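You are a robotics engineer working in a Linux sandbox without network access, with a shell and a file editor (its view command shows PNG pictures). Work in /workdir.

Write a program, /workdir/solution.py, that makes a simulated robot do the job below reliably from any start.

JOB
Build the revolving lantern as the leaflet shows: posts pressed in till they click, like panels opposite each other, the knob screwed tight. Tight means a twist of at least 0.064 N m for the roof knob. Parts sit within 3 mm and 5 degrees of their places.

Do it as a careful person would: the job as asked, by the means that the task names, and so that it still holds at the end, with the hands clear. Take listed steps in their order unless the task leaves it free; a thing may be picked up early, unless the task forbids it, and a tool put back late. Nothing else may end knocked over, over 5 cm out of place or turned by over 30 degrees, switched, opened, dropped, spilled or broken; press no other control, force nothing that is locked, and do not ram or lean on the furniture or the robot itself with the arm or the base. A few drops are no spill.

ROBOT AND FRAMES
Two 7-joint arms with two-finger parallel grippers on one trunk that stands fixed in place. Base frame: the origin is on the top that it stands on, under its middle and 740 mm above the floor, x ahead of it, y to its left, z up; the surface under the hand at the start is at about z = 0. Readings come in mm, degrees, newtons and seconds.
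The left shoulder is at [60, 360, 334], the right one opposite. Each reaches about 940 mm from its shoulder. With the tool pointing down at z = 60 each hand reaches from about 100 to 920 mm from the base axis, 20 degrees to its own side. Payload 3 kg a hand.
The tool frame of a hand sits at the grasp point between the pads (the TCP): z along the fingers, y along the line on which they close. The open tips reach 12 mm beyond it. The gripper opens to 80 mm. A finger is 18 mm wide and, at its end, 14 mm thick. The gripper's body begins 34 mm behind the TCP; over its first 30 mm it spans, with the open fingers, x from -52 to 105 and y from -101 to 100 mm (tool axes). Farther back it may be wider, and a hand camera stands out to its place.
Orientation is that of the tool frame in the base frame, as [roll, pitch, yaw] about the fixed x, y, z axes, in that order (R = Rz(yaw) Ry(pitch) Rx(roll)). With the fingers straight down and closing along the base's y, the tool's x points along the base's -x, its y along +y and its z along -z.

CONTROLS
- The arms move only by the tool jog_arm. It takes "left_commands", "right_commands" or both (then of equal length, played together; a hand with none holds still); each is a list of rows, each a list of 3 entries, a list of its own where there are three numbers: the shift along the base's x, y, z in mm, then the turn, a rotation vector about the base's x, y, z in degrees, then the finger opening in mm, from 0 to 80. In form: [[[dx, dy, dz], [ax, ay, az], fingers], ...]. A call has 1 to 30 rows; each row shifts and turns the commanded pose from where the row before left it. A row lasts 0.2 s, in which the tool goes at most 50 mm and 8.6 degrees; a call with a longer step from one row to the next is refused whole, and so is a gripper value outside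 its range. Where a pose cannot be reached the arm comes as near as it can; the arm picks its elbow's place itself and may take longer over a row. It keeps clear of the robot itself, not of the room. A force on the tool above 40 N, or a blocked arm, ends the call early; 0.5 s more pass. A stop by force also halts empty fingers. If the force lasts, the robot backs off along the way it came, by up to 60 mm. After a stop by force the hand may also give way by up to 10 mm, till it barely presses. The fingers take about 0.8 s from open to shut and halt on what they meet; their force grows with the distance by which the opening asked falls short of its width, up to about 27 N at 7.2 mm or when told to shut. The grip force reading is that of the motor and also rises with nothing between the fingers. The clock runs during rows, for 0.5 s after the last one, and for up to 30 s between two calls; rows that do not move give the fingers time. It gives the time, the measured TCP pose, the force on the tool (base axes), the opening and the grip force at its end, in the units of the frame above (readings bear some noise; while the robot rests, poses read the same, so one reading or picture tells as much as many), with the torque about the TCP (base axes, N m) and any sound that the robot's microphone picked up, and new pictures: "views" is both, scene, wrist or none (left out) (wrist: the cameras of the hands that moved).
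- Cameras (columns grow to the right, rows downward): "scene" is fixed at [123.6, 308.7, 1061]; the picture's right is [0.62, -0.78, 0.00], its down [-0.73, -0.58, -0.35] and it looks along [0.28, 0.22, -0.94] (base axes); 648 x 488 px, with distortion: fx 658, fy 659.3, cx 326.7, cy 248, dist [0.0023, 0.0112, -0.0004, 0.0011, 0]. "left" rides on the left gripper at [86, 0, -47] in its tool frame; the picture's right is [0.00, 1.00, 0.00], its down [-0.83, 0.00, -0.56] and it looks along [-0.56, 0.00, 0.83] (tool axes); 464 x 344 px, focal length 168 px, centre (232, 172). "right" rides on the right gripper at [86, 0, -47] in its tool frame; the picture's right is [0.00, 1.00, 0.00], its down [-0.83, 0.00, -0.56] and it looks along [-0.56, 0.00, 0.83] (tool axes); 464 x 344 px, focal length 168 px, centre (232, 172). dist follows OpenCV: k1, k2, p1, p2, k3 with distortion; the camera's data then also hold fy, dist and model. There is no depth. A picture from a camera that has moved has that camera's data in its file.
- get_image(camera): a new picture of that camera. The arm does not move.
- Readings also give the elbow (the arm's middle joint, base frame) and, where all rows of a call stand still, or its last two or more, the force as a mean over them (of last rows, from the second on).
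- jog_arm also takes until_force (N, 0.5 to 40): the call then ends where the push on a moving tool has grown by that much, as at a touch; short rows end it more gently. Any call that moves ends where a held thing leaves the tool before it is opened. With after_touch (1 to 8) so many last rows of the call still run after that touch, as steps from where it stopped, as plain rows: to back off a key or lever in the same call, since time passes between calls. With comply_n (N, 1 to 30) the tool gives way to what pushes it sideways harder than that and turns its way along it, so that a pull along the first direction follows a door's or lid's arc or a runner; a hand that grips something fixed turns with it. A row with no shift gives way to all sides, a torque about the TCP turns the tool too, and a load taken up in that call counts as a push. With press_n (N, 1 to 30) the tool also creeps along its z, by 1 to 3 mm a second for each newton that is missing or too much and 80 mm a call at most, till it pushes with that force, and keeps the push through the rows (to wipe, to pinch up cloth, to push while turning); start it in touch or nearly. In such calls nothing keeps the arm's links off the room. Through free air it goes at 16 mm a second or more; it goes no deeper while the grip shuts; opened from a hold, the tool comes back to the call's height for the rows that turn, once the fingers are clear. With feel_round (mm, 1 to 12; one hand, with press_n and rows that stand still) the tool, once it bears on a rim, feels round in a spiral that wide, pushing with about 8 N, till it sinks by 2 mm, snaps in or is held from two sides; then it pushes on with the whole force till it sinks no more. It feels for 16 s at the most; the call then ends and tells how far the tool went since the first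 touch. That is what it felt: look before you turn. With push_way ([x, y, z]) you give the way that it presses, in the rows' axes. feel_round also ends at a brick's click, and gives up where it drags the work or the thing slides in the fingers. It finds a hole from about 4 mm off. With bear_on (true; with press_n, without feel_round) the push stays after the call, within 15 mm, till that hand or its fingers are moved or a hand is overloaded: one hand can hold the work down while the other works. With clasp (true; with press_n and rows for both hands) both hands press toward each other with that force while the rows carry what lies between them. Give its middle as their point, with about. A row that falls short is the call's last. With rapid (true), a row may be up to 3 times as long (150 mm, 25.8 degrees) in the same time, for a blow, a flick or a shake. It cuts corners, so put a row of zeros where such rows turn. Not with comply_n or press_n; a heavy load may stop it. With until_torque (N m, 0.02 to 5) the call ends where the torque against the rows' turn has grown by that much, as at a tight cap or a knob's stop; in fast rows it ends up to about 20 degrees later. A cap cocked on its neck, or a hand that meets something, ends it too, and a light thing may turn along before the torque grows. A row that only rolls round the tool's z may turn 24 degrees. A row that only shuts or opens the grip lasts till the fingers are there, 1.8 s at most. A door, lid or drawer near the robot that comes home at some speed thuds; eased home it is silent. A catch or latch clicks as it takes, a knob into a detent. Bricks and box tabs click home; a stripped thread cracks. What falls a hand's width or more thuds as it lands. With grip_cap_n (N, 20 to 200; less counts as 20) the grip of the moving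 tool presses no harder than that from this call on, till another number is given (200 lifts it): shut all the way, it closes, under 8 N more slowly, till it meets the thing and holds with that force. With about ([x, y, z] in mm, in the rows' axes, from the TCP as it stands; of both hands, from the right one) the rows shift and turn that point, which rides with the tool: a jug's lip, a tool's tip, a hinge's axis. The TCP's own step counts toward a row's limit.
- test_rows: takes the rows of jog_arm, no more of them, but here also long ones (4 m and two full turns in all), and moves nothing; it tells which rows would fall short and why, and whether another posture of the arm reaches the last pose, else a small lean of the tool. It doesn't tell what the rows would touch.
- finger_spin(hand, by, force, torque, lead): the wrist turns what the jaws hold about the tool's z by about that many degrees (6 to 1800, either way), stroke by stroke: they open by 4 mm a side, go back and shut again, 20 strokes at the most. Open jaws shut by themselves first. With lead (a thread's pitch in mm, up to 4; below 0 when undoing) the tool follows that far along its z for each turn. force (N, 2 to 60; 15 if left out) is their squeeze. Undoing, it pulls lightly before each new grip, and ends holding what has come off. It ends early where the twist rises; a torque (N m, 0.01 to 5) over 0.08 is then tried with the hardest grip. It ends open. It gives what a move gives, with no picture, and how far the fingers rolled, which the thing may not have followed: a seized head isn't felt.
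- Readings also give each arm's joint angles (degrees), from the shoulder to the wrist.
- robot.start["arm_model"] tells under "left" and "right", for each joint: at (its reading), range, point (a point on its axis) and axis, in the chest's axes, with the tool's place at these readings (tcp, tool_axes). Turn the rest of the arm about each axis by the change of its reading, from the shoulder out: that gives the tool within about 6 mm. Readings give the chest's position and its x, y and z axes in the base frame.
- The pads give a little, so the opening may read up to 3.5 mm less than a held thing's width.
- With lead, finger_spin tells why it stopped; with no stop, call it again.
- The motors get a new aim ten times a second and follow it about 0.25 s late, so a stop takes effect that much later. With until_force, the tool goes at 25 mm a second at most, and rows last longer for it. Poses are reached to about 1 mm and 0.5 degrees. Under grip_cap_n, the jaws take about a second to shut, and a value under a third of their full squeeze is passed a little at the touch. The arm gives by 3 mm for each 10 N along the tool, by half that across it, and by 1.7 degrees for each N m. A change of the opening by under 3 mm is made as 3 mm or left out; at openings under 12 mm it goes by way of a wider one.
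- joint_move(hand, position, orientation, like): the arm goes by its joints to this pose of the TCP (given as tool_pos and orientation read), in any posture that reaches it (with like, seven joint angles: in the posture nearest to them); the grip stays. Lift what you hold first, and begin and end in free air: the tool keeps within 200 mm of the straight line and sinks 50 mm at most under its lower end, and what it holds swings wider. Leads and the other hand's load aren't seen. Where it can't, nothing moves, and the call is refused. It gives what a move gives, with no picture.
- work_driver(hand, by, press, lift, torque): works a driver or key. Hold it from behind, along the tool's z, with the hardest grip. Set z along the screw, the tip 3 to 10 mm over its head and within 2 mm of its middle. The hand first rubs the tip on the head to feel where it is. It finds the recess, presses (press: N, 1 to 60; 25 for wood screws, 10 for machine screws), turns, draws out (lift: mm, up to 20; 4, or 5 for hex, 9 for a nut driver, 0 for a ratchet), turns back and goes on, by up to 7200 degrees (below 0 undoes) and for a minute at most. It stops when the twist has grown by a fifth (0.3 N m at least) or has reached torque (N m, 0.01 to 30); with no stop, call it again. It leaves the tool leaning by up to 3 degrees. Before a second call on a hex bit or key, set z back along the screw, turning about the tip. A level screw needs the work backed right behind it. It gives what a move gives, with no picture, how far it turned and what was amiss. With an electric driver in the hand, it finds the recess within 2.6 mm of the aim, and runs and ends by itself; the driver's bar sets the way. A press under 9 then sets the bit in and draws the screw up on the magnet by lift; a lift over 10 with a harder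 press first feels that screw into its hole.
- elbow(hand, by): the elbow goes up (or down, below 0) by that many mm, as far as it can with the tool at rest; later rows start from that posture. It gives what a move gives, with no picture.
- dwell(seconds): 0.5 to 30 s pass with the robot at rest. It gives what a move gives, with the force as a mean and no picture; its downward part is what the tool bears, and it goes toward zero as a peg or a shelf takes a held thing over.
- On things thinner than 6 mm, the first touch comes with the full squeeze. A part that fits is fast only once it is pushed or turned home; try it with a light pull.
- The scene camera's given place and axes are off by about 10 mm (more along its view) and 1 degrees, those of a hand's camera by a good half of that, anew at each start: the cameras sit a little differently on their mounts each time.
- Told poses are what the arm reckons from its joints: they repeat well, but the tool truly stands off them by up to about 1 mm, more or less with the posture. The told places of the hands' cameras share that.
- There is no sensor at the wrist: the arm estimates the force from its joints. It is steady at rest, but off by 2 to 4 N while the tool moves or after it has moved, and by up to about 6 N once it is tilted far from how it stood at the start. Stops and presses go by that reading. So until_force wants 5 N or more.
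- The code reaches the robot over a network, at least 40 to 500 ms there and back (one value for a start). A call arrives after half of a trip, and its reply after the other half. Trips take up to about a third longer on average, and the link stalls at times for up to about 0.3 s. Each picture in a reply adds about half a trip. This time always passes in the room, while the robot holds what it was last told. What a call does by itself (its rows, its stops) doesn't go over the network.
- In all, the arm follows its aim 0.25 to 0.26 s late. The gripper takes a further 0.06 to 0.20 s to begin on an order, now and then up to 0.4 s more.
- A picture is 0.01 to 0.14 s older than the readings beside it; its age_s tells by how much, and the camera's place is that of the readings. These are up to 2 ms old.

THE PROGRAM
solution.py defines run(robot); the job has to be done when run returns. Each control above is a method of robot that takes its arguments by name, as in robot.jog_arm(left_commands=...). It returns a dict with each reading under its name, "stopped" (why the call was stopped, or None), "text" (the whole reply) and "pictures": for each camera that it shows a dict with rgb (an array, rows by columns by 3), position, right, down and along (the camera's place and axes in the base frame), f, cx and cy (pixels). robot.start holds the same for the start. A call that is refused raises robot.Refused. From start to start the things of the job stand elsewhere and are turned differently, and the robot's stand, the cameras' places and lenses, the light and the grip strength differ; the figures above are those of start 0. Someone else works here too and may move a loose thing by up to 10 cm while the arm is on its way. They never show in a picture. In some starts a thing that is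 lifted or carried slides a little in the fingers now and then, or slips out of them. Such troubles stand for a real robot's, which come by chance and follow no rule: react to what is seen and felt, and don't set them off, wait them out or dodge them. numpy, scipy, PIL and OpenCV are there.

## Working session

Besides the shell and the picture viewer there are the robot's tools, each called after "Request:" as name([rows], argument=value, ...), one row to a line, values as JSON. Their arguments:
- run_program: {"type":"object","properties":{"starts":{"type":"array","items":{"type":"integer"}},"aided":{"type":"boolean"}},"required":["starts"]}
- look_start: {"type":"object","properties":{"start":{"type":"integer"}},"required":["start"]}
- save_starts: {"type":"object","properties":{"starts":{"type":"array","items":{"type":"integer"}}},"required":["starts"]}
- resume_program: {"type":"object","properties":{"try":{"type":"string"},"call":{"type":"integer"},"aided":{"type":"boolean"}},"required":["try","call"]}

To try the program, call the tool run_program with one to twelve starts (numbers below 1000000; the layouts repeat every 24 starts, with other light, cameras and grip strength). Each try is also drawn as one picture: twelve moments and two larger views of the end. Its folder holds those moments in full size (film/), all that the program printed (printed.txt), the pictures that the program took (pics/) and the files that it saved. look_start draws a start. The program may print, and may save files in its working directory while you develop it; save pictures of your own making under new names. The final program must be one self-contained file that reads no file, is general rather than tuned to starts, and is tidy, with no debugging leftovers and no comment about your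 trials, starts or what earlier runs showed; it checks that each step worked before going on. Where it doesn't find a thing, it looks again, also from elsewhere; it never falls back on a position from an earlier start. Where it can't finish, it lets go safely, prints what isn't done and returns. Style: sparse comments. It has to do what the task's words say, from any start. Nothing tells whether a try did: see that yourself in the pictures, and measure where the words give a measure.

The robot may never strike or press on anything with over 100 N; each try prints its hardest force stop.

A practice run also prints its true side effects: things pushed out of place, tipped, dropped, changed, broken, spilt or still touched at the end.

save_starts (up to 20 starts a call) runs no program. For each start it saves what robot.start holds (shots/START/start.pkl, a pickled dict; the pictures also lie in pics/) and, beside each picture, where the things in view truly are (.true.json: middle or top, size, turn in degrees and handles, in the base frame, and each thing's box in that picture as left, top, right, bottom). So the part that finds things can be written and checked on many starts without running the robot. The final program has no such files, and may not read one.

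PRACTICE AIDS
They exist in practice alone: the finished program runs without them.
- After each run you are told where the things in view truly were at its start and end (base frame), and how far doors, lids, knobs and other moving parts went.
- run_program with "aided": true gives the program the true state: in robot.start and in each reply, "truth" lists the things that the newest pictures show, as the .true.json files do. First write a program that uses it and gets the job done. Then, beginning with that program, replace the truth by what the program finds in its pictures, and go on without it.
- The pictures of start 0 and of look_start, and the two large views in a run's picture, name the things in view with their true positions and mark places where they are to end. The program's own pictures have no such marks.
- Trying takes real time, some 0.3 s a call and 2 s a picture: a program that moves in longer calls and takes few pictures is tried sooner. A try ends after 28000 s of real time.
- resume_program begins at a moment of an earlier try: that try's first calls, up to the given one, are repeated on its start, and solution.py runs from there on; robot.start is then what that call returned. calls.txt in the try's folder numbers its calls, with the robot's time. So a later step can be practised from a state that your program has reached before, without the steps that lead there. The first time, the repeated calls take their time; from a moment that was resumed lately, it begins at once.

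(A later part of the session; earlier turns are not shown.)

```bash
cd /workdir && cat src/c_parts.py src/d_arm.py src/e_space.py
```

```text
# ---------------------------------------------------------------- the kit (mm; each part's origin is its foot)

BASE_TOP, SOCKET = 22.0, 54.0
CORNERS = [(SOCKET, SOCKET), (-SOCKET, SOCKET), (-SOCKET, -SOCKET), (SOCKET, -SOCKET)]
RACK_PITCH, PANEL_PITCH = 45.0, 40.0
SLIM = ("post", "panel", "spindle")


def base_shape():
    shape = Shape()
    shape.square(68, 22, ANY, 20)
    shape.square(70, 0, RED, 10)
    shape.ring(18.6, 22, ANY, 24)
    for corner in CORNERS:
        shape.square(5.6, 22, DARK, 4, corner)
    shape.block((-68, -68, 0), (68, 68, 22))
    shape.block((-70, -70, 0), (70, 70, 4))
    return shape


def lamp_shape():
    shape = Shape()
    shape.cone(18, 0, 18, 21.6, WHITE, 6)
    shape.ring(17.9, 21.6, LIGHT, 32)
    shape.ring(18, 0, WHITE, 24)
    shape.ring(5.2, 21.6, DARK, 16)
    return shape


def spindle_shape():
    shape = Shape()
    for r0, z0, r1, z1, count in ((3, 1.5, 3, 21, 5), (6.8, 23, 6.8, 36, 5), (6.8, 36, 5, 41.1, 2), (2.9, 42, 2.9, 85, 14),
                                  (5.35, 85, 5.35, 88.3, 0), (2, 88.3, 2, 99.2, 4), (2, 99.2, 0.6, 104, 2)):
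        shape.cone(r0, z0, r1, z1, BRASS, count)
    shape.ring(5.35, 88.3, ANY, 12)
    shape.ring(5, 41.1, ANY, 10)
    shape.ring(6.8, 23.2, BRASS, 12)
    return shape


def drum_shape():
    shape = Shape()
    shape.cone(28, 0.2, 28, 49.8, ANY, 8)
    shape.cone(21, 50, 21, 55, count=0)
    shape.cone(6, 55, 6, 58, count=0)
    shape.ring(28, 49.8, LIGHT, 32)
    shape.ring(28, 0.2, ANY, 32, side=UP)
    shape.ring(6.05, 58, ANY, 16)
    shape.ring(2.1, 58, DARK, 8)
    return shape


def post_shape():
    shape = Shape()
    for k in range(4):
        x, y = flat(yaw=90 * k)[:3, :2].T
        for side in (-y, y):
            groove, corner = 9.05 * x + 2.05 * side, 9.05 * (x + side)
            mouth = 7.8 * x + 3.7 * side + 122.9 * UP
            shape.line(groove + 21 * UP, groove + 119.8 * UP, -side, DARK, 12)
            shape.line(groove + 13 * UP, corner + 13 * UP, count=3)
            shape.line(groove + 119.8 * UP, corner + 119.8 * UP, count=3)
            shape.line(mouth, 7.8 * (x + side) + 122.9 * UP, count=3)
            shape.line(groove + 119.8 * UP, mouth, count=2)
            shape.line(mouth, mouth - 3.4 * x, -side, DARK, 3)
        shape.line(9.05 * (x + y) + 119.8 * UP, 7.8 * (x + y) + 122.9 * UP, count=2)
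        shape.line(9.05 * (x + y) + 13 * UP, 9.05 * (x + y) + 119.8 * UP, count=12)
        shape.line(4.5 * (x - y), 4.5 * (x + y), count=4)
        shape.line(5.5 * (x + y) + 2 * UP, 5.5 * (x + y) + 13 * UP, count=3)
        shape.block((3.4, 3.4, 119.8), (8, 8, 122.9), flat(yaw=90 * k))
    shape.block((-9, -9, 13), (9, 9, 119.8))
    shape.block((-4.5, -4.5, 0), (4.5, 4.5, 13))
    shape.cone(4.15, 122.9, 4.15, 133.7, ANY, 4)
    shape.cone(4.15, 133.7, 2.25, 137, ANY, 2)
    shape.ring(2.25, 137, ANY, 10)
    return shape


def panel_shape():
    shape = Shape()
    for y in (-1.5, 1.5):
        corners = [(-49, y, 0), (49, y, 0), (49, y, 108), (-49, y, 108)]
        for a, b in zip(corners, corners[1:] + corners[:1]):
            shape.line(a, b, count=14)
    for x, z in itertools.product((-49, 49), (0, 108)):
        shape.line((x, -1.5, z), (x, 1.5, z), count=3)
    shape.block((-49, -1.5, 0), (49, 1.5, 108))
    return shape


def frame_shape():
    shape = Shape()
    for z, count in ((11, 20), (0, 10)):
        shape.square(68, z, ANY if z else RED, count)
        shape.square(40, z, ANY if z else RED, count * 2 // 3, inward=False)
    for k, corner in enumerate(CORNERS):
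        shape.ring(4.45, 11, ANY, 10, corner)
        shape.block((40, -68, 0), (68, 68, 11), flat(yaw=90 * k))
    return shape


def roof_shape():
    shape = Shape()
    shape.square(66, 17, ANY, 20)
    shape.square(66, 13, GREEN, 10)
    shape.block((-66, -66, 13), (66, 66, 17))
    shape.block((-39, -39, 0), (39, 39, 13))
    shape.cone(66, 17, 40, 24, count=0, sides=4)
    shape.cone(40, 24, 9, 43, count=0, sides=4)
    shape.cone(10.9, 44, 10.9, 61, ANY, 4)
    shape.ring(10.9, 61, ANY, 20)
    shape.cone(2.8, 61, 2.8, 71, BRASS, 3)
    shape.ring(2.1, 72, ANY, 8)
    return shape


def knob_shape():
    shape = Shape()
    for r0, z0, r1, z1, count in ((13, 0, 12.8, 17, 8), (12, 17.3, 5.5, 21, 2), (5.5, 21, 7.7, 27, 3),
                                  (7.7, 27, 4.7, 32, 3), (4.7, 32, 0.6, 36, 3)):
        shape.cone(r0, z0, r1, z1, BRASS, count)
    shape.ring(13, 0, ANY, 24)
    shape.ring(12.3, 17.3, ANY, 24)
    shape.ring(3.2, 0, DARK, 10)
    return shape


def slab_shape(x, y, height):
    shape = Shape()
    for z in (0, height):
        corners = [(-x, -y, z), (x, -y, z), (x, y, z), (-x, y, z)]
        for a, b in zip(corners, corners[1:] + corners[:1]):
            shape.line(a, b, count=int(np.linalg.norm(np.subtract(a, b)) / 10) + 2)
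    shape.block((-x, -y, 0), (x, y, height))
    return shape


SHAPES = {"base": base_shape(), "lamp": lamp_shape(), "spindle": spindle_shape(), "drum": drum_shape(),
          "post": post_shape(), "panel": panel_shape(), "frame": frame_shape(), "roof": roof_shape(),
          "knob": knob_shape(), "rack": slab_shape(112, 22, 19), "stand": slab_shape(30, 80, 22)}


# The share of its edges that a picture shows of a thing whose place is right.
FAIR = {"base": 0.7, "lamp": 0.7, "spindle": 0.7, "drum": 0.62, "post": 0.68, "panel": 0.68, "frame": 0.7,
        "roof": 0.62, "knob": 0.62}


class Thing:
    def __init__(self, kind, frame, colour=None):
        self.kind, self.frame, self.colour = kind, frame, colour
        self.shape = SHAPES[kind]
        self.seat = None

    @property
    def place(self):
        return self.frame[:3, 3]


def refine(kind, frame, views, others, shift, reaches):
    """Fits a thing that rests near `frame` to the views."""
    slim = kind in SLIM
    pivot = (0, 0, 14) if kind == "knob" else (0, 0, 0)
    spread = (shift, shift, 0.5, 2.0 if slim else 0.05, 2.0 if slim else 0.05, 10.0 if kind == "knob" else max(shift, 1))

    def layout(x):
        return [(view, view.camera, SHAPES[kind], swayed(frame, x, pivot), others) for view in views]

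    x, share, level = fit(layout, spread, reaches)
    if slim and shift > 1.5:
        along = unit((frame - views[-1].camera)[:2, 3])
        starts = [x + np.append(step * along, np.zeros(4)) for step in (-5, -2.5, 2.5, 5)]
        if kind == "panel":
            starts += [np.append(np.zeros(3), frame[:3, :3] @ (lean, 0, yaw)) for lean in (-5, 0, 5) for yaw in (-4, 0, 4)]
        tries = [fit(layout, spread, (3, 2, 2), start) for start in starts]
        x, share, _ = max([(x, share, level + 0.08)] + tries, key=lambda entry: entry[1] + entry[2])
    return x, share, layout


def panel_ends(view, held):
    """For a held panel, which is seen edge on: its lower near and upper far corner, and how well the picture
    supports each row as the place of either."""
    corners = np.array([(49, 0, 0), (49, 0, 108), (-49, 0, 108)]) * (np.sign(held[0, 0]), 1, 1)
    foot, knee, tail = view.project(apply(view.tool @ held, corners))
    steps, supports = np.arange(-32, 24, 0.5), []
    for end in (foot, tail):
        way = unit(end - knee)
        line = end + steps[:, None] * way + np.array([-4.5, -0.7, 0, 0.7, 4.5])[:, None, None] * way[::-1] * (1, -1)
        colours = np.log(view.sample(line) + 12)
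        change = colours - np.median(colours[2, :12], axis=0)
        unlike = np.linalg.norm(change - 0.6 * change.mean(2, keepdims=True), axis=2)
        middle, beside = unlike[1:4].min(0), unlike[[0, 4]].mean(0)
        support = 0.5 * np.cumsum(np.clip((0.62 * beside - middle) / (0.2 * beside + 0.02), -1, 1))
        order = np.argsort(line[2, :, 1])
        supports.append((line[2, order, 1], support[order]))
    return corners[[0, 2]], supports

# ---------------------------------------------------------------- arms

MOUNT = np.array([86.0, 0.0, -47.0])
MOUNT_AXES = turn((0, -34.24, 0)) @ turn((0, 0, 90))
HAND_CORNERS = np.array([(x, y, z) for z in (-42, -85) for x, y in
                         ((110, 0), (-54, 0), (22, 102), (22, -102), (-22, 102), (-22, -102))])


class Failed(Exception):
    pass


class Arm:
    def __init__(self, robot, hand):
        self.robot, self.hand, self.reading = robot, hand, robot.start
        model = robot.start["arm_model"][hand]
        self.axes = unit(model["axis"])
        self.points = np.array(model["point"]) + robot.start["chest position"]
        self.rest = np.array(model["at"])
        self.limits = np.array(model["range"])
        axes = Rotation.from_matrix(np.transpose(model["tool_axes"])).as_matrix()
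        self.rest_tool = pose(np.add(model["tcp"], robot.start["chest position"]), axes)
        self.shoulder = self.points[0]
        self.sense = np.sign(self.axes[0, 2])
        self.opening = 80.0
        self.refusal = None
        self.lens = np.zeros(6)

    @property
    def tool(self):
        angles = self.reading[self.hand + "_orientation"]
        return pose(self.reading[self.hand + "_tool_pos"], Rotation.from_euler("xyz", angles, degrees=True).as_matrix())

    @property
    def gap(self):
        return self.reading[self.hand + "_finger_gap"]

    @property
    def force(self):
        return np.array(self.reading[self.hand + "_wrist_force"])

    @property
    def joints(self):
        return np.array(self.reading[self.hand + "_joint angles"])

    @property
    def heard(self):
        return any(word in line for line in self.reading["text"].split("\n") if line.startswith("heard")
                   for word in ("snap", "click"))

    def chain(self, joints):
        """Tool poses and each joint's axis and point, for many sets of joint angles."""
        frames = np.tile(np.eye(4), (len(joints), 1, 1))
        axes, points = [], []
        for axis, point, angle in zip(self.axes, self.points, np.radians(joints - self.rest).T):
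            axes.append(frames[:, :3, :3] @ axis)
            points.append(frames[:, :3, :3] @ point + frames[:, :3, 3])
            link = np.tile(np.eye(4), (len(joints), 1, 1))
            link[:, :3, :3] = Rotation.from_rotvec(angle[:, None] * axis).as_matrix()
            link[:, :3, 3] = point - link[:, :3, :3] @ point
            frames = frames @ link
        return frames @ self.rest_tool, np.stack(axes, 1), np.stack(points, 1)

    def bearing(self, position):
        offset = np.asarray(position)[..., :2] - self.shoulder[:2]
        return np.degrees(np.arctan2(offset[..., 1], offset[..., 0])), np.linalg.norm(offset, axis=-1)

    def solve(self, tools):
        """Elbow-up joint angles for many tool poses, and how far each falls short."""
        tools = np.asarray(tools)
        heading = self.bearing(tools[:, :3, 3] - 200 * tools[:, :3, 2])[0]
        yaw = np.degrees(np.arctan2(-tools[:, 0, 1], tools[:, 1, 1]))
        joints = np.tile([0.0, 15.0, 0.0, 115.0, 0.0, 50.0, 0.0], (len(tools), 1))
        joints[:, 0] = self.sense * heading
        joints[:, 6] = wrap(self.sense * (heading - yaw) + 45) - 45
        for _ in range(30):
            reached, axes, points = self.chain(joints)
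            twist = Rotation.from_matrix(tools[:, :3, :3] @ reached[:, :3, :3].transpose(0, 2, 1)).as_rotvec()
            error = np.hstack([(tools - reached)[:, :3, 3], 300 * twist])
            slopes = np.concatenate([np.cross(axes, reached[:, None, :3, 3] - points), 300 * axes], 2)
            slopes[:, 2] = 0
            step = np.linalg.solve(slopes @ slopes.transpose(0, 2, 1) + 150 * np.eye(7), slopes @ error[..., None])[..., 0]
            joints += np.degrees(step) / np.maximum(1, np.abs(step).max(1, keepdims=True) / 0.3)
            joints[:, 3] = np.clip(joints[:, 3], 30, 200)
        return joints, np.linalg.norm(error, axis=1)

    def strain(self, tools):
        """Zero for an easy pose; grows near the arm's limits and the robot's body, and is 20 or more beyond them."""
        tools = np.asarray(tools)
        joints, short = self.solve(tools)
        low = np.array([-140, -180, -1, 50, -80, -10, -180]) - joints
        high = joints - np.array([140, 75, 1, 360, 80, 150, 90])
        over = np.maximum(np.maximum(low, high), 0) / np.array([15, 20, 1, 16, 50, 18, 15])
        wrist = tools[:, :3, 3] - 210 * tools[:, :3, 2]
        corners = HAND_CORNERS @ tools[:, :3, :3].transpose(0, 2, 1) + tools[:, None, :3, 3]
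        near = [(350 - np.linalg.norm(wrist - self.shoulder, axis=1)) / 72,
                (np.where(corners[..., 2] < 160, 106, 85) - self.bearing(corners)[1]).max(1) / 18]
        column = self.shoulder[:2] * (1, -1)
        near.append((210 - np.linalg.norm(wrist[:, :2] - column, axis=1)) / 26)
        near.append((130 - np.linalg.norm(corners[..., :2] - column, axis=2).min(1)) / 20)
        near.append((85 - np.linalg.norm(corners[..., :2], axis=2).min(1)) / 30)
        near.append((170 - np.linalg.norm(wrist[:, :2], axis=1)) / 40)
        over = np.column_stack([over, np.maximum(np.transpose(near), 0)])
        return (over ** 2).sum(1) * 2.5 + 20 * (over > 1.25).any(1) + np.minimum(short / 2, 50) * (short > 2)

    def rows(self, tools, start=None, step=45.0, swing=8.0):
        rows, last = [], self.tool if start is None else start
        for tool in tools:
            shift, twist = (tool - last)[:3, 3], turn_of(tool[:3, :3] @ last[:3, :3].T)
            count = int(max(1, np.ceil(np.linalg.norm(shift) / step), np.ceil(np.linalg.norm(twist) / swing)))
            rows += [[(shift / count).tolist(), (twist / count).tolist(), float(self.opening)]] * count
            last = tool
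        return rows

    def rest_rows(self, count):
        return [[[0.0] * 3, [0.0] * 3, float(self.opening)]] * count

    def call(self, name, **arguments):
        self.reading = getattr(self.robot, name)(**arguments)
        return self.reading

    def jog(self, rows, look=False, **options):
        """Plays the rows; true if all of them ran without a stop."""
        for first in range(0, len(rows), 30):
            if look and first + 30 >= len(rows):
                options["views"] = "wrist"
            self.call("jog_arm", **{self.hand + "_commands": rows[first:first + 30]}, **options)
            if self.reading["stopped"] or "out of reach" in self.reading["text"]:
                return False
        return True

    def go(self, *tools, step=45.0, swing=8.0, rest=0, look=False, **options):
        return self.jog(self.rows(tools, None, step, swing) + self.rest_rows(rest + look), look, **options)

    def grip(self, opening, **options):
        self.opening = float(np.clip(opening, 0, 80))
        return self.jog(self.rest_rows(2), **options)

    def view(self):
        picture = self.reading.get("pictures", {}).get(self.hand)
        if picture is None:
            picture = self.robot.get_image(camera=self.hand)["pictures"][self.hand]
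        view = View(picture, self.hand, self.tool, self.gap)
        view.told = pose(apply(self.tool, MOUNT), view.told[:3, :3])
        view.camera = view.told @ nudge(self.lens)
        return view

    def route(self, start, goal, height):
        """Up, round the shoulder at a safe radius without unwinding the wrist, and down."""
        (a0, r0), (a1, r1) = self.bearing(start[:3, 3]), self.bearing(goal[:3, 3])
        yaws, leans = [], []
        for tool, angle in ((start, a0), (goal, a1)):
            yaw = np.degrees(np.arctan2(-tool[0, 1], tool[1, 1]))
            yaws.append(angle - self.sense * (wrap(self.sense * (angle - yaw) + 45) - 45))
            leans.append(turn_of(downward(yaw).T @ tool[:3, :3]))
        z0, z1 = max(start[2, 3], height), max(goal[2, 3], height)
        count = int(max(1, np.ceil(abs(a1 - a0) / 20), np.ceil(abs(yaws[1] - yaws[0]) / 40)))
        tools = []
        for t in np.linspace(0, 1, count + 1):
            angle, radius = np.radians(a0 + t * (a1 - a0)), r0 + t * (r1 - r0)
            radius += max(0, 380 - radius) * min(1, 2.5 * min(t, 1 - t)) * min(1, abs(a1 - a0) / 40)
            x, y = self.shoulder[:2] + radius * np.array([np.cos(angle), np.sin(angle)])
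            axes = downward(yaws[0] + t * (yaws[1] - yaws[0])) @ turn(leans[0] + t * (leans[1] - leans[0]))
            tools.append(pose((x, y, z0 + t * (z1 - z0)), axes))
        return tools[int(z0 == start[2, 3]):] + ([goal] if z1 > goal[2, 3] else [])

    def reaches(self, tools):
        try:
            reply = self.robot.test_rows(**{self.hand + "_commands": self.rows(tools, None, 2000, 170)})
        except self.robot.Refused:
            return False
        self.refusal = reply["text"][:200]
        return "every row is in reach" in reply["text"]

    def swing(self, tool):
        angles = Rotation.from_matrix(tool[:3, :3]).as_euler("xyz", degrees=True)
        try:
            self.call("joint_move", hand=self.hand, position=tool[:3, 3].tolist(), orientation=angles.tolist(),
                      like=self.solve([tool])[0][0].tolist())
        except self.robot.Refused:
            raise Failed("the %s hand has no way to %s" % (self.hand, tool[:3, 3].round()))

    def raise_elbow(self):
        _, _, points = self.chain(np.vstack([self.joints, self.solve([self.tool])[0]]))
        if np.linalg.norm(points[0, 3] - points[1, 3]) > 70 and points[1, 3, 2] > points[0, 3, 2] + 3:
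            self.call("elbow", hand=self.hand, by=float(points[1, 3, 2] - points[0, 3, 2]))


# ---------------------------------------------------------------- free space

CELL = 4.0
GRID = np.stack(np.meshgrid(np.arange(-120, 800, CELL), np.arange(-480, 1000, CELL), indexing="ij"), -1)


def lift(points, z):
    return np.concatenate([points, np.full(points.shape[:-1] + (1,), float(z))], -1)


def cells(points):
    index = np.round((points[..., :2] - GRID[0, 0]) / CELL).astype(int)
    return np.clip(index[..., 0], 0, GRID.shape[0] - 1), np.clip(index[..., 1], 0, GRID.shape[1] - 1)


def disc(radius):
    size = 2 * int(round(radius / CELL)) + 1
    return cv2.getStructuringElement(cv2.MORPH_ELLIPSE, (size, size))


def box_points(low, high, pitch=7.0):
    axes = [np.linspace(a, b, int(np.ceil((b - a) / pitch)) + 1) for a, b in zip(low, high)]
    points = np.stack(np.meshgrid(*axes), -1).reshape(-1, 3)
    return points[(np.isclose(points, low) | np.isclose(points, high)).any(1)]


HAND_BODY = np.vstack([box_points((-23, -103, -100), (23, 103, -33), 9), box_points((-54, -18, -88), (-24, 18, -40)),
                       box_points((72, -15, -88), (111, 15, -44)), box_points((24, -5, -100), (76, 5, -70), 10),
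                       box_points((-30, -104, -160), (30, -40, -104), 15),
                       [turn((0, 0, yaw)) @ (min(30 - z / 7, 52), 0, z) for yaw in range(0, 360, 15) for z in range(-220, -100, 13)]])


def finger_points(gap):
    one = np.vstack([box_points((-9, gap / 2, -12), (9, gap / 2 + 16, 12)),
                     box_points((-10, gap / 2 + 8, -33), (10, gap / 2 + 27, -24))])
    return np.vstack([one, one * (1, -1, 1)])


def height_map(things):
    heights = np.zeros(GRID.shape[:2], np.float32)
    for shape, frame in things:
        (i0, i1), (j0, j1) = cells(frame[:3, 3] + np.array([[-150], [150]]))
        local = apply(inverse(frame), lift(GRID[i0:i1, j0:j1], 0))
        for normals, offsets in shape.solids:
            rate = normals @ frame[2, :3]
            room = offsets + 0.5 * CELL * np.sqrt(np.maximum(1 - rate ** 2, 0)) - local @ normals.T
            cross = room / np.where(np.abs(rate) < 1e-6, 1e-6, rate)
            top = np.where(rate > -1e-6, cross, 1e4).min(-1)
            foot = np.where(rate > -1e-6, -1e4, cross).max(-1)
            heights[i0:i1, j0:j1] = np.maximum(heights[i0:i1, j0:j1], np.where(top > foot, top, 0))
    return heights


class Space:
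    """Tells how near a hand comes to what stands on the table."""

    MARGINS = ((0, 60.0), (4, 5.0), (8, 1.5), (16, 0.6), (28, 0.25))

    def __init__(self, heights, clutter):
        self.levels = [cv2.dilate(heights, disc(margin)) for margin, _ in self.MARGINS]
        self.clutter = [cv2.dilate(clutter, disc(margin)) for margin in (0, 16)]

    def cost(self, arm, tools, gap, carried=np.zeros((0, 3))):
        tools = np.asarray(tools)
        points = np.vstack([HAND_BODY, finger_points(gap), carried])
        world = points @ tools[:, :3, :3].transpose(0, 2, 1) + tools[:, None, :3, 3]
        wrist = arm.chain(arm.solve(tools)[0])[2][:, 5]
        ball = 68 * unit(box_points((-1, -1, -1), (1, 1, 0), 0.4))
        world = np.concatenate([wrist[:, None] + ball, world], 1)
        body = np.arange(world.shape[1]) < len(ball) + len(HAND_BODY)
        where, z = cells(world), world[..., 2]
        cost = sum(np.minimum((z < heights[where]).sum(1) / 4.0, 1.0) * price for heights, price in zip(self.clutter, (20, 4)))
        for (margin, price), heights in zip(self.MARGINS, self.levels):
            cost += price * (z < heights[where] + np.where(body, min(2 + margin / 2, 7), -4)).any(1)
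        return cost
```

```bash
cd /workdir && cat src/g_handle.py
```

```text
# ---------------------------------------------------------------- handling

class Load:
    """A thing in the fingers, with its frame in the tool's."""

    def __init__(self, arm, thing, held):
        self.arm, self.thing, self.gap = arm, thing, arm.gap
        self.held = self.origin = held

    @property
    def frame(self):
        return self.arm.tool @ self.held


class Blocked(Failed):
    pass


class Lost(Failed):
    def __init__(self, thing, how):
        super().__init__("the %s %s" % (thing.kind, how))
        self.thing = thing


# Grasp points in the part's frame (the surest first), its width there, the opening to come with, the hand's tilts,
# and the yaws at which the part looks alike.
ROUND, SQUARE = np.arange(0, 360, 10), np.arange(0, 360, 90)
GRIPS = {"lamp": ([(0, 0, 21), (0, 0, 21)], 36, 52, (0, -12, 12, -18, -25, -34, -42, -47), ROUND),
         "spindle": ([(0, 0, 76), (0, 0, 102.5)], 6, 26, (0, -12, 12, -24, -34, -44), ROUND),
         "drum": ([(0, 0, 39)], 56, 76, (0, -12, 12), ROUND),
         "post": ([(0, 0, 108), (0, 0, 114)], 18, 36, (0, -10, 10, -20, -35), SQUARE),
         "panel": ([(0, 0, 91), (0, 0, 101)], 3, 18, (0, -10, 10, -20), (0, 180)),
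         "frame": ([(0, 54, 12.3)], 28, 48, (0, -10, 10, -20, -32), SQUARE),
         "roof": ([(0, 0, 55.5)], 22, 42, (0, -10, 10, -20), SQUARE),
         "knob": ([(0, 0, 13)], 26, 44, (0,), ROUND)}


def tip_depth(tilt):
    return 12 * np.cos(np.radians(tilt)) + 9 * abs(np.sin(np.radians(tilt)))


def grasps(kind):
    """Tool poses in the part's frame, each with its price."""
    points, _, _, tilts, _ = GRIPS[kind]
    yaws = {"frame": (0, 180), "roof": (0, 15, -15, 30, -30)}.get(kind, (0,))
    for (rank, point), tilt, yaw in itertools.product(enumerate(points), tilts, yaws):
        shift = np.zeros(3)
        if kind in ("lamp", "frame", "roof") or (kind == "spindle" and rank):
            shift[[0, 2]] = -(10 - 9 * rank if kind == "lamp" else 6) * np.sin(np.radians(tilt)), tip_depth(tilt) - 12
        yield pose(point + turn((0, 0, yaw)) @ shift, downward(yaw, tilt)), 3 * rank + abs(tilt) / 12 + abs(wrap(yaw, 180)) / 30


def raised(tool, rise, slant):
    """The pose `rise` further up a way that starts straight and then leans by `slant`."""
    return moved(tool, rise * UP + np.clip(rise - 18, 0, 90) * slant)


class Handler:
    def __init__(self, robot):
        self.robot = robot
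        self.arms = [Arm(robot, hand) for hand in HANDS]
        self.things, self.base, self.active, self.load = [], None, None, None
        self.clutter = np.zeros(GRID.shape[:2], np.float32)
        self.shunned = []

    def note(self, *words, **data):
        pass

    def space(self, *without):
        return Space(height_map([(t.shape, t.frame) for t in self.things if t not in without]), self.clutter)

    def around(self, position, *without, radius=260):
        return [(t.shape, t.frame) for t in self.things
                if t not in without and np.linalg.norm(t.place[:2] - position[:2]) < radius]

    def polar(self, arm, bearing, radius, z, tilt=0.0):
        return pose(arm.shoulder * (1, 1, 0) + turn((0, 0, bearing)) @ (radius, 0, z), downward(bearing, tilt))

    def travel(self, arm, goal, height=260.0, look=False):
        route = self.way(arm, goal, height)
        if route is None:
            arm.go(moved(arm.tool, max(height - arm.tool[2, 3], 1) * UP))
            above = moved(goal, max(height - goal[2, 3], 0) * UP)
            self.note("JOINT MOVE", arm.refusal, arm=arm)
            arm.swing(above)
        else:
            arm.go(*route[:-1] if len(route) > 1 and route[-1][2, 3] < route[-2][2, 3] - 1 else route)
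        self.check_load()
        arm.raise_elbow()
        self.settle(arm, goal, look)

    def way(self, arm, goal, height, start=()):
        """A route through `start` to the goal that the arm can follow, with a detour if need be."""
        here = start[-1] if start else arm.tool
        for detour in (0, 90, 180):
            side = moved(here, (detour, 0, max(min(height, 260) - here[2, 3], 0)))
            route = [moved(side, (-detour, 0, 0))] * (detour > 0) + [side] * (detour > 0)
            route += arm.route(side if detour else here, goal, height)
            if arm.reaches(list(start) + route):
                return route
        return None

    def settle(self, arm, goal, look=False, **options):
        for _ in range(3):
            arm.go(goal, step=35, rest=1, look=look, **options)
            self.check_load()
            if apart(arm.tool, goal) < 3 and not arm.reading["stopped"]:
                return
            if arm.reading["stopped"]:
                break
        self.note("short", arm=arm)
        raise Blocked("the %s hand could not get to %s" % (arm.hand, goal[:3, 3].round()))

    def park(self, arm):
        self.travel(arm, self.polar(arm, 155 if arm.hand == "left" else -60, 480, 360, -30), 360)

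    def use(self, arm):
        if self.active not in (None, arm):
            self.park(self.active)
        self.active = arm

    def rate(self, arm, tools, gap, space, top, carried=None):
        """The prices of coming down to the tool poses from the height `top`, a row for each way, and the ways' slants."""
        tools = np.array(tools)
        own, cost = arm.strain(tools), np.full(len(tools), 80.0)
        if (own < 20).any():
            cost[own < 20] = space.cost(arm, tools[own < 20], gap)
        bearing, radius = self.arms[0].bearing(tools[:, :3, 3])
        prices, slants = np.full((4, len(tools)), 99.0), np.zeros((4, len(tools), 3))
        for row, side in enumerate((None, 0, 65, -65)):
            which = np.flatnonzero((cost < 50) & (side is None or (radius < 290) & (carried is not None)))
            if not len(which):
                break
            if row:
                angle = np.radians(bearing + side)
                slants[row] = 0.9 * np.column_stack([np.cos(angle), np.sin(angle), 0 * angle])
            rises = (18, 45, 75, 108, 200) if row else (45, 100, 200)
            way = np.array([raised(tools[k], np.clip(top - tools[k, 2, 3], 0, rise), slants[row, k])
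                            for rise in rises for k in which])
            strain = np.maximum(own[which], arm.strain(way).reshape(len(rises), -1).max(0))
            passing = space.cost(arm, way, gap, carried).reshape(len(rises), -1).max(0) + 0.8 if row else 0
            prices[row, which] = strain + 60 * (strain >= 20) + np.maximum(cost[which], passing) + 0.8 * (row > 0)
        return prices, slants

    def pick(self, options, test):
        """What `test` gives for the cheapest option (price, arm, tool, slant, ...) that passes it."""
        def mark(arm, tool, slant):
            return np.concatenate([[arm.shoulder[1]], 1.6 * tool[:3, :3].ravel(), tool[:3, 3] / 60, slant])

        options = [option for option in options if option[0] < 56]
        marks = np.reshape([mark(*option[1:4]) for option in options], (-1, 16))
        prices = np.array([option[0] for option in options])
        for entry in self.shunned:
            prices += 15 * np.exp(-0.5 * ((marks - mark(*entry)) ** 2).sum(1))
        for _ in range(min(len(options), 90)):
            k = prices.argmin()
            result = test(*options[k][1:])
            self.note("==" if result else "  no", options[k][1].hand, float(options[k][0]), "tilt %.0f yaw %.0f" % (180 - lean_of(options[k][2]), yaw_of(options[k][2])),
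                      options[k][3][:2], "" if result else options[k][1].refusal[22:])
            if result:
                return result
            prices += 3 * np.exp(-((marks - marks[k]) ** 2).sum(1))
            prices[k] = np.inf
        return None

    def calibrate(self, arm):
        """Finds how the hand camera sits on its mount, from three close looks at the base."""
        base, space, views = self.base, self.space(), []
        bearing = arm.bearing(base.place)[0]
        arm.opening = 80.0
        for side in (-80, 30, 140):
            options = list(itertools.product((0, -20, 20, -40, 40), (0, -12, -24, 12, -36), (165, 200, 240)))
            tools = []
            for offset, tilt, distance in options:
                axes = downward(bearing + arm.sense * (side + offset), tilt)
                tools.append(pose(apply(base.frame, (0, 0, BASE_TOP)) - axes @ (distance * MOUNT_AXES[:, 2] + MOUNT), axes))
            price = self.rate(arm, tools, 80, space, 300)[0][0] + np.abs(np.add(options, (0, 6, -165))) @ (1 / 40, 1 / 30, 1 / 50)
            for k in np.argsort(price)[:25]:
                if price[k] < 20 and arm.reaches(arm.route(arm.tool, tools[k], 200) + [moved(tools[k], 150 * UP)]):
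                    self.travel(arm, tools[k], 200, look=True)
                    views.append(arm.view())
                    break
        others = self.around(base.place, base)

        def layout(x):
            frame = swayed(base.frame, np.array([x[6], x[7], 0, 0, 0, x[8]]))
            return [(view, view.told @ nudge(x[:6]), base.shape, frame, others) for view in views]

        x, share, _ = fit(layout, (8, 8, 8, 1, 1, 1, 8, 8, 4), (20, 14, 10, 6, 4, 2, 2))
        self.note("lens", arm.hand, x, share, entries=layout(x))
        if share < 0.6 or len(views) < 2:
            raise Failed("the %s camera could not be set by the base" % arm.hand)
        arm.lens, base.frame = x[:6], layout(x)[0][3]

    def refit(self, thing, views, shift=3.0, reaches=(6, 4, 2, 2), frame=None):
        """The share of the thing's edges that the views show near where it was, and its frame there."""
        frame = thing.frame if frame is None else frame
        x, share, layout = refine(thing.kind, frame, views, self.around(frame[:3, 3], thing), shift, reaches)
        self.note("refit", thing.kind, x, share, entries=layout(x))
        return share, layout(x)[0][3]

    def refit_leaning(self, thing, views):
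        """Like refit, for the spindle or the drum in its place, which may have tipped to the wall of the lamp's hole."""
        upright = self.base.frame @ thing.seat
        others = self.around(thing.place, thing, *[t for t in self.things if t.kind == "spindle"])

        def layout(x):
            frame = swayed(upright, x, (0, 0, 29 - thing.seat[2, 3]))
            return [(view, view.camera, thing.shape, frame, others) for view in views]

        starts = [np.zeros(6)] + [np.append(np.zeros(3), turn((0, 0, yaw)) @ (3.5, 0, 0)) for yaw in range(0, 360, 30)]
        x, share, _ = max((fit(layout, (0.5, 0.5, 0.5, 3, 3, 0.1), (3, 2, 2), start) for start in starts), key=lambda entry: entry[1])
        self.note("leaning", thing.kind, x, share, entries=layout(x))
        return share, layout(x)[0][3]

    def refit_lantern(self, views, shift=2.0, reaches=(5, 3, 2, 2)):
        held = [self.load.thing] if self.load else []
        parts = [self.base] + [t for t in self.things if t.seat is not None and t not in held
                               and t.kind in ("post", "panel", "frame", "roof")]
        others = self.around(self.base.place, *parts, *held) + [(t.shape, self.load.frame) for t in held]
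        hiders = [others + [(t.shape, t.frame) for t in parts if t is not part] for part in parts]

        def layout(x):
            frame = swayed(self.base.frame, x)
            return [(view, view.camera, part.shape, frame if part is self.base else frame @ part.seat, hider)
                    for view in views for part, hider in zip(parts, hiders)]

        x, share, doubt = fit(layout, (shift, shift, 0.5, 0.05, 0.05, shift), reaches)
        self.note("lantern", x, share, entries=layout(x))
        return share, swayed(self.base.frame, x)

    def place_lantern(self, frame):
        self.base.frame = flat(*frame[:3, 3], yaw_of(frame))
        for part in self.things:
            if part.seat is not None:
                part.frame = self.base.frame @ part.seat

    def refit_held(self, load, view):
        """Measures how the thing lies in the fingers, where it may have slid."""
        thing, panel = load.thing, load.thing.kind == "panel"
        others = self.around(view.tool[:3, 3], thing)
        spin = 2.0 if thing.kind == "roof" else 0.4
        swing = 0.3 if thing.kind in SLIM else 0.8
        down = -view.tool[2, :3] * (1, 0, 1)

        def attempt(slide, pitch, give):
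            origin = nudge([*(slide * down), 0, pitch, 0]) @ load.origin
            spread = (0.2, 0.3, give, swing, 0.2, spin) if panel else (0.7 * give, 0.3, 0.7 * give, swing, give, spin)
            x, share, level = fit(lambda x: [(view, view.camera, thing.shape, view.tool @ nudge(x) @ origin, others)],
                                  spread, (4, 3, 2, 2))
            held = nudge(x) @ origin
            if panel:
                level = 0.012 * support(held, 1) + share
            return share + level, share, held

        def support(held, end):
            return np.interp(view.project(apply(view.tool @ held, ends[end]))[1], *supports[end])

        if panel:
            ends, supports = panel_ends(view, load.origin)
        worth, share, held = attempt(0, 0, 1)
        best = max((attempt(slide, pitch, 2) for slide in (0, 3, 6, 10, 14, 18, -4) for pitch in ((0,) if panel else (0, -5, 5))),
                   key=lambda entry: entry[0])
        self.note("held", thing.kind, share, worth, best[0], entries=[(view, view.camera, thing.shape, view.tool @ held, others)])
        if best[0] > worth + 0.17 and best[1] > FAIR[thing.kind] - 0.12:
            _, share, held = best
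            self.note("SLID", (held @ inverse(load.origin))[:3, 3], turn_of(held @ inverse(load.origin)))
            load.origin = held
        if panel:
            pitch = max(np.arange(-9, 9, 0.2), key=lambda p: support(nudge([0, 0, 0, 0, p, 0]) @ held, 0) - 0.5 * abs(p))
            held = nudge([0, 0, 0, 0, np.sign(pitch) * max(abs(pitch) - 0.3, 0), 0]) @ held
            self.note("  pitch", pitch)
        if share > FAIR[thing.kind] - 0.15:
            load.held = held
        self.check(load)

    def plan(self, thing, seats):
        """Ways to take the thing, each with the ways to bring it to one of the frames `seats`."""
        _, width, opening, _, alike = GRIPS[thing.kind]
        space, plans = self.space(thing), []
        for arm, (grasp, price) in itertools.product(self.arms, grasps(thing.kind)):
            holds = [flat(yaw=yaw) @ grasp for yaw in alike]
            top = 170 + grasp[2, 3]
            carried = apply(inverse(grasp), thing.shape.outline(np.array([500.0, 0, 0]))[::3, :3])
            take, slants = self.rate(arm, [thing.frame @ hold for hold in holds], opening, space, top, carried)
            if take.min() > 56:
                continue
            give = self.rate(arm, [seat @ hold for seat in seats for hold in holds], width + 12, space, top)[0][0]
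            goals = [seats[j // len(holds)] @ holds[j % len(holds)] for j in np.argsort(give)[:6] if give[j] < 56]
            price += give.min() + 0.2 * (arm is not self.active)
            plans += [(price + take[row, i], arm, thing.frame @ holds[i], slants[row, i], top, goals)
                      for row, i in np.argwhere(take < 56)]
        return plans

    def feasible(self, arm, grasp, slant, top, goals):
        """Asks the robot whether it reaches all the way down to the grasp and on to one of the goals."""
        self.use(arm)
        way = [raised(grasp, rise, slant) for rise in (max(top - grasp[2, 3], 130), 108, 55, 18)]
        there = self.way(arm, way[0], 200)
        if there and arm.reaches(there + way[1:] + [grasp] + way[::-1]):
            for goal in goals:
                if self.way(arm, goal, top, there):
                    return arm, grasp, slant, top, goal
        return None

    def choose(self, thing, seats):
        plan = self.pick(self.plan(thing, seats), self.feasible)
        if plan is None:
            raise Failed("no way to bring the %s to its place" % thing.kind)
        return plan

    def seize(self, arm, thing, grasp, slant, top, opening=None):
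        """Comes down on the thing with some looks at it and grips it."""
        arm.opening = float(opening or GRIPS[thing.kind][2])
        views, planned, hold = [], thing.frame, inverse(thing.frame) @ grasp
        above = raised(grasp, max(top - grasp[2, 3], 130), slant)
        for side in (70, -70) * (thing.kind in SLIM):
            aside = moved(above, side * above[:3, 1])
            if not views and arm.strain([aside])[0] < 10 and self.way(arm, aside, 200):
                self.travel(arm, aside, 200, look=True)
                views.append(arm.view())
        self.travel(arm, above, 200)
        try:
            for rise, reaches in ((108, (8, 5, 3, 2)), (55, (5, 3, 2, 2))):
                self.settle(arm, raised(thing.frame @ hold, rise, slant), look=True, **({"until_force": 12} if rise < 100 else {}))
                views.append(arm.view())
                share, frame = self.refit(thing, views, reaches=reaches) if thing.seat is None else self.refit_leaning(thing, views)
                if share < FAIR[thing.kind] - 0.15 or apart(frame, planned) > 12:
                    raise Lost(thing, "is not where it was")
                thing.frame = frame
            grasp = thing.frame @ hold
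            arm.go(raised(grasp, 18, slant), grasp, step=9, rest=1, until_force=9)
            self.note("down", (inverse(grasp) @ arm.tool)[:3, 3], arm=arm)
            if apart(arm.tool, grasp) > 4.5:
                raise Blocked("the %s hand was stopped over the %s" % (arm.hand, thing.kind))
        except Failed as trouble:
            if isinstance(trouble, Blocked):
                self.shunned.append((arm, grasp, slant))
            self.withdraw(arm, thing.frame @ hold, slant)
            raise Lost(thing, "could not be reached: %s" % trouble)
        held = inverse(arm.tool) @ thing.frame
        arm.grip(GRIPS[thing.kind][1] - 5 if thing.kind == "drum" else 0)
        self.note("shut", arm=arm)
        held[1, 3] -= apply(held, hold[:3, 3])[1]
        self.load = Load(arm, thing, held)
        return self.load

    def withdraw(self, arm, grasp, slant):
        rises = [rise for rise in (18, 108, 170) if rise > arm.tool[2, 3] - grasp[2, 3]]
        arm.go(arm.tool, *[raised(grasp, rise, slant) for rise in rises], step=30)

    def take(self, arm, thing, grasp, slant, top, opening=None):
        """Grips the thing and lifts the hand to the height `top`."""
        load, grasp = self.seize(arm, thing, grasp, slant, top, opening), arm.tool
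        try:
            self.check_load()
            arm.go(raised(grasp, 18, slant), raised(grasp, 26, slant), step=6)
            self.check_load()
            arm.go(raised(grasp, 108, slant), raised(grasp, max(top - grasp[2, 3], 109), slant), step=30)
            self.check_load()
        except Lost:
            arm.opening = float(GRIPS[thing.kind][2])
            self.withdraw(arm, grasp, slant)
            raise
        return load

    def check_load(self):
        load = self.load
        if load and load.arm.gap < max(1.2, min(load.gap - 2.5, 0.7 * load.gap, GRIPS[load.thing.kind][1] - 4) if load.thing.kind != "drum" else load.gap - 1.5):
            self.load = None
            self.note("LOST", load.thing.kind, arm=load.arm)
            load.thing.frame = flat(*load.frame[:2, 3])
            raise Lost(load.thing, "is not in the fingers")

    def release(self, rise=60.0):
        load, self.load = self.load, None
        arm, load.thing.frame = load.arm, load.frame
        arm.grip(load.gap + 14)
        arm.go(moved(arm.tool, rise * UP), step=15, look=True)
```

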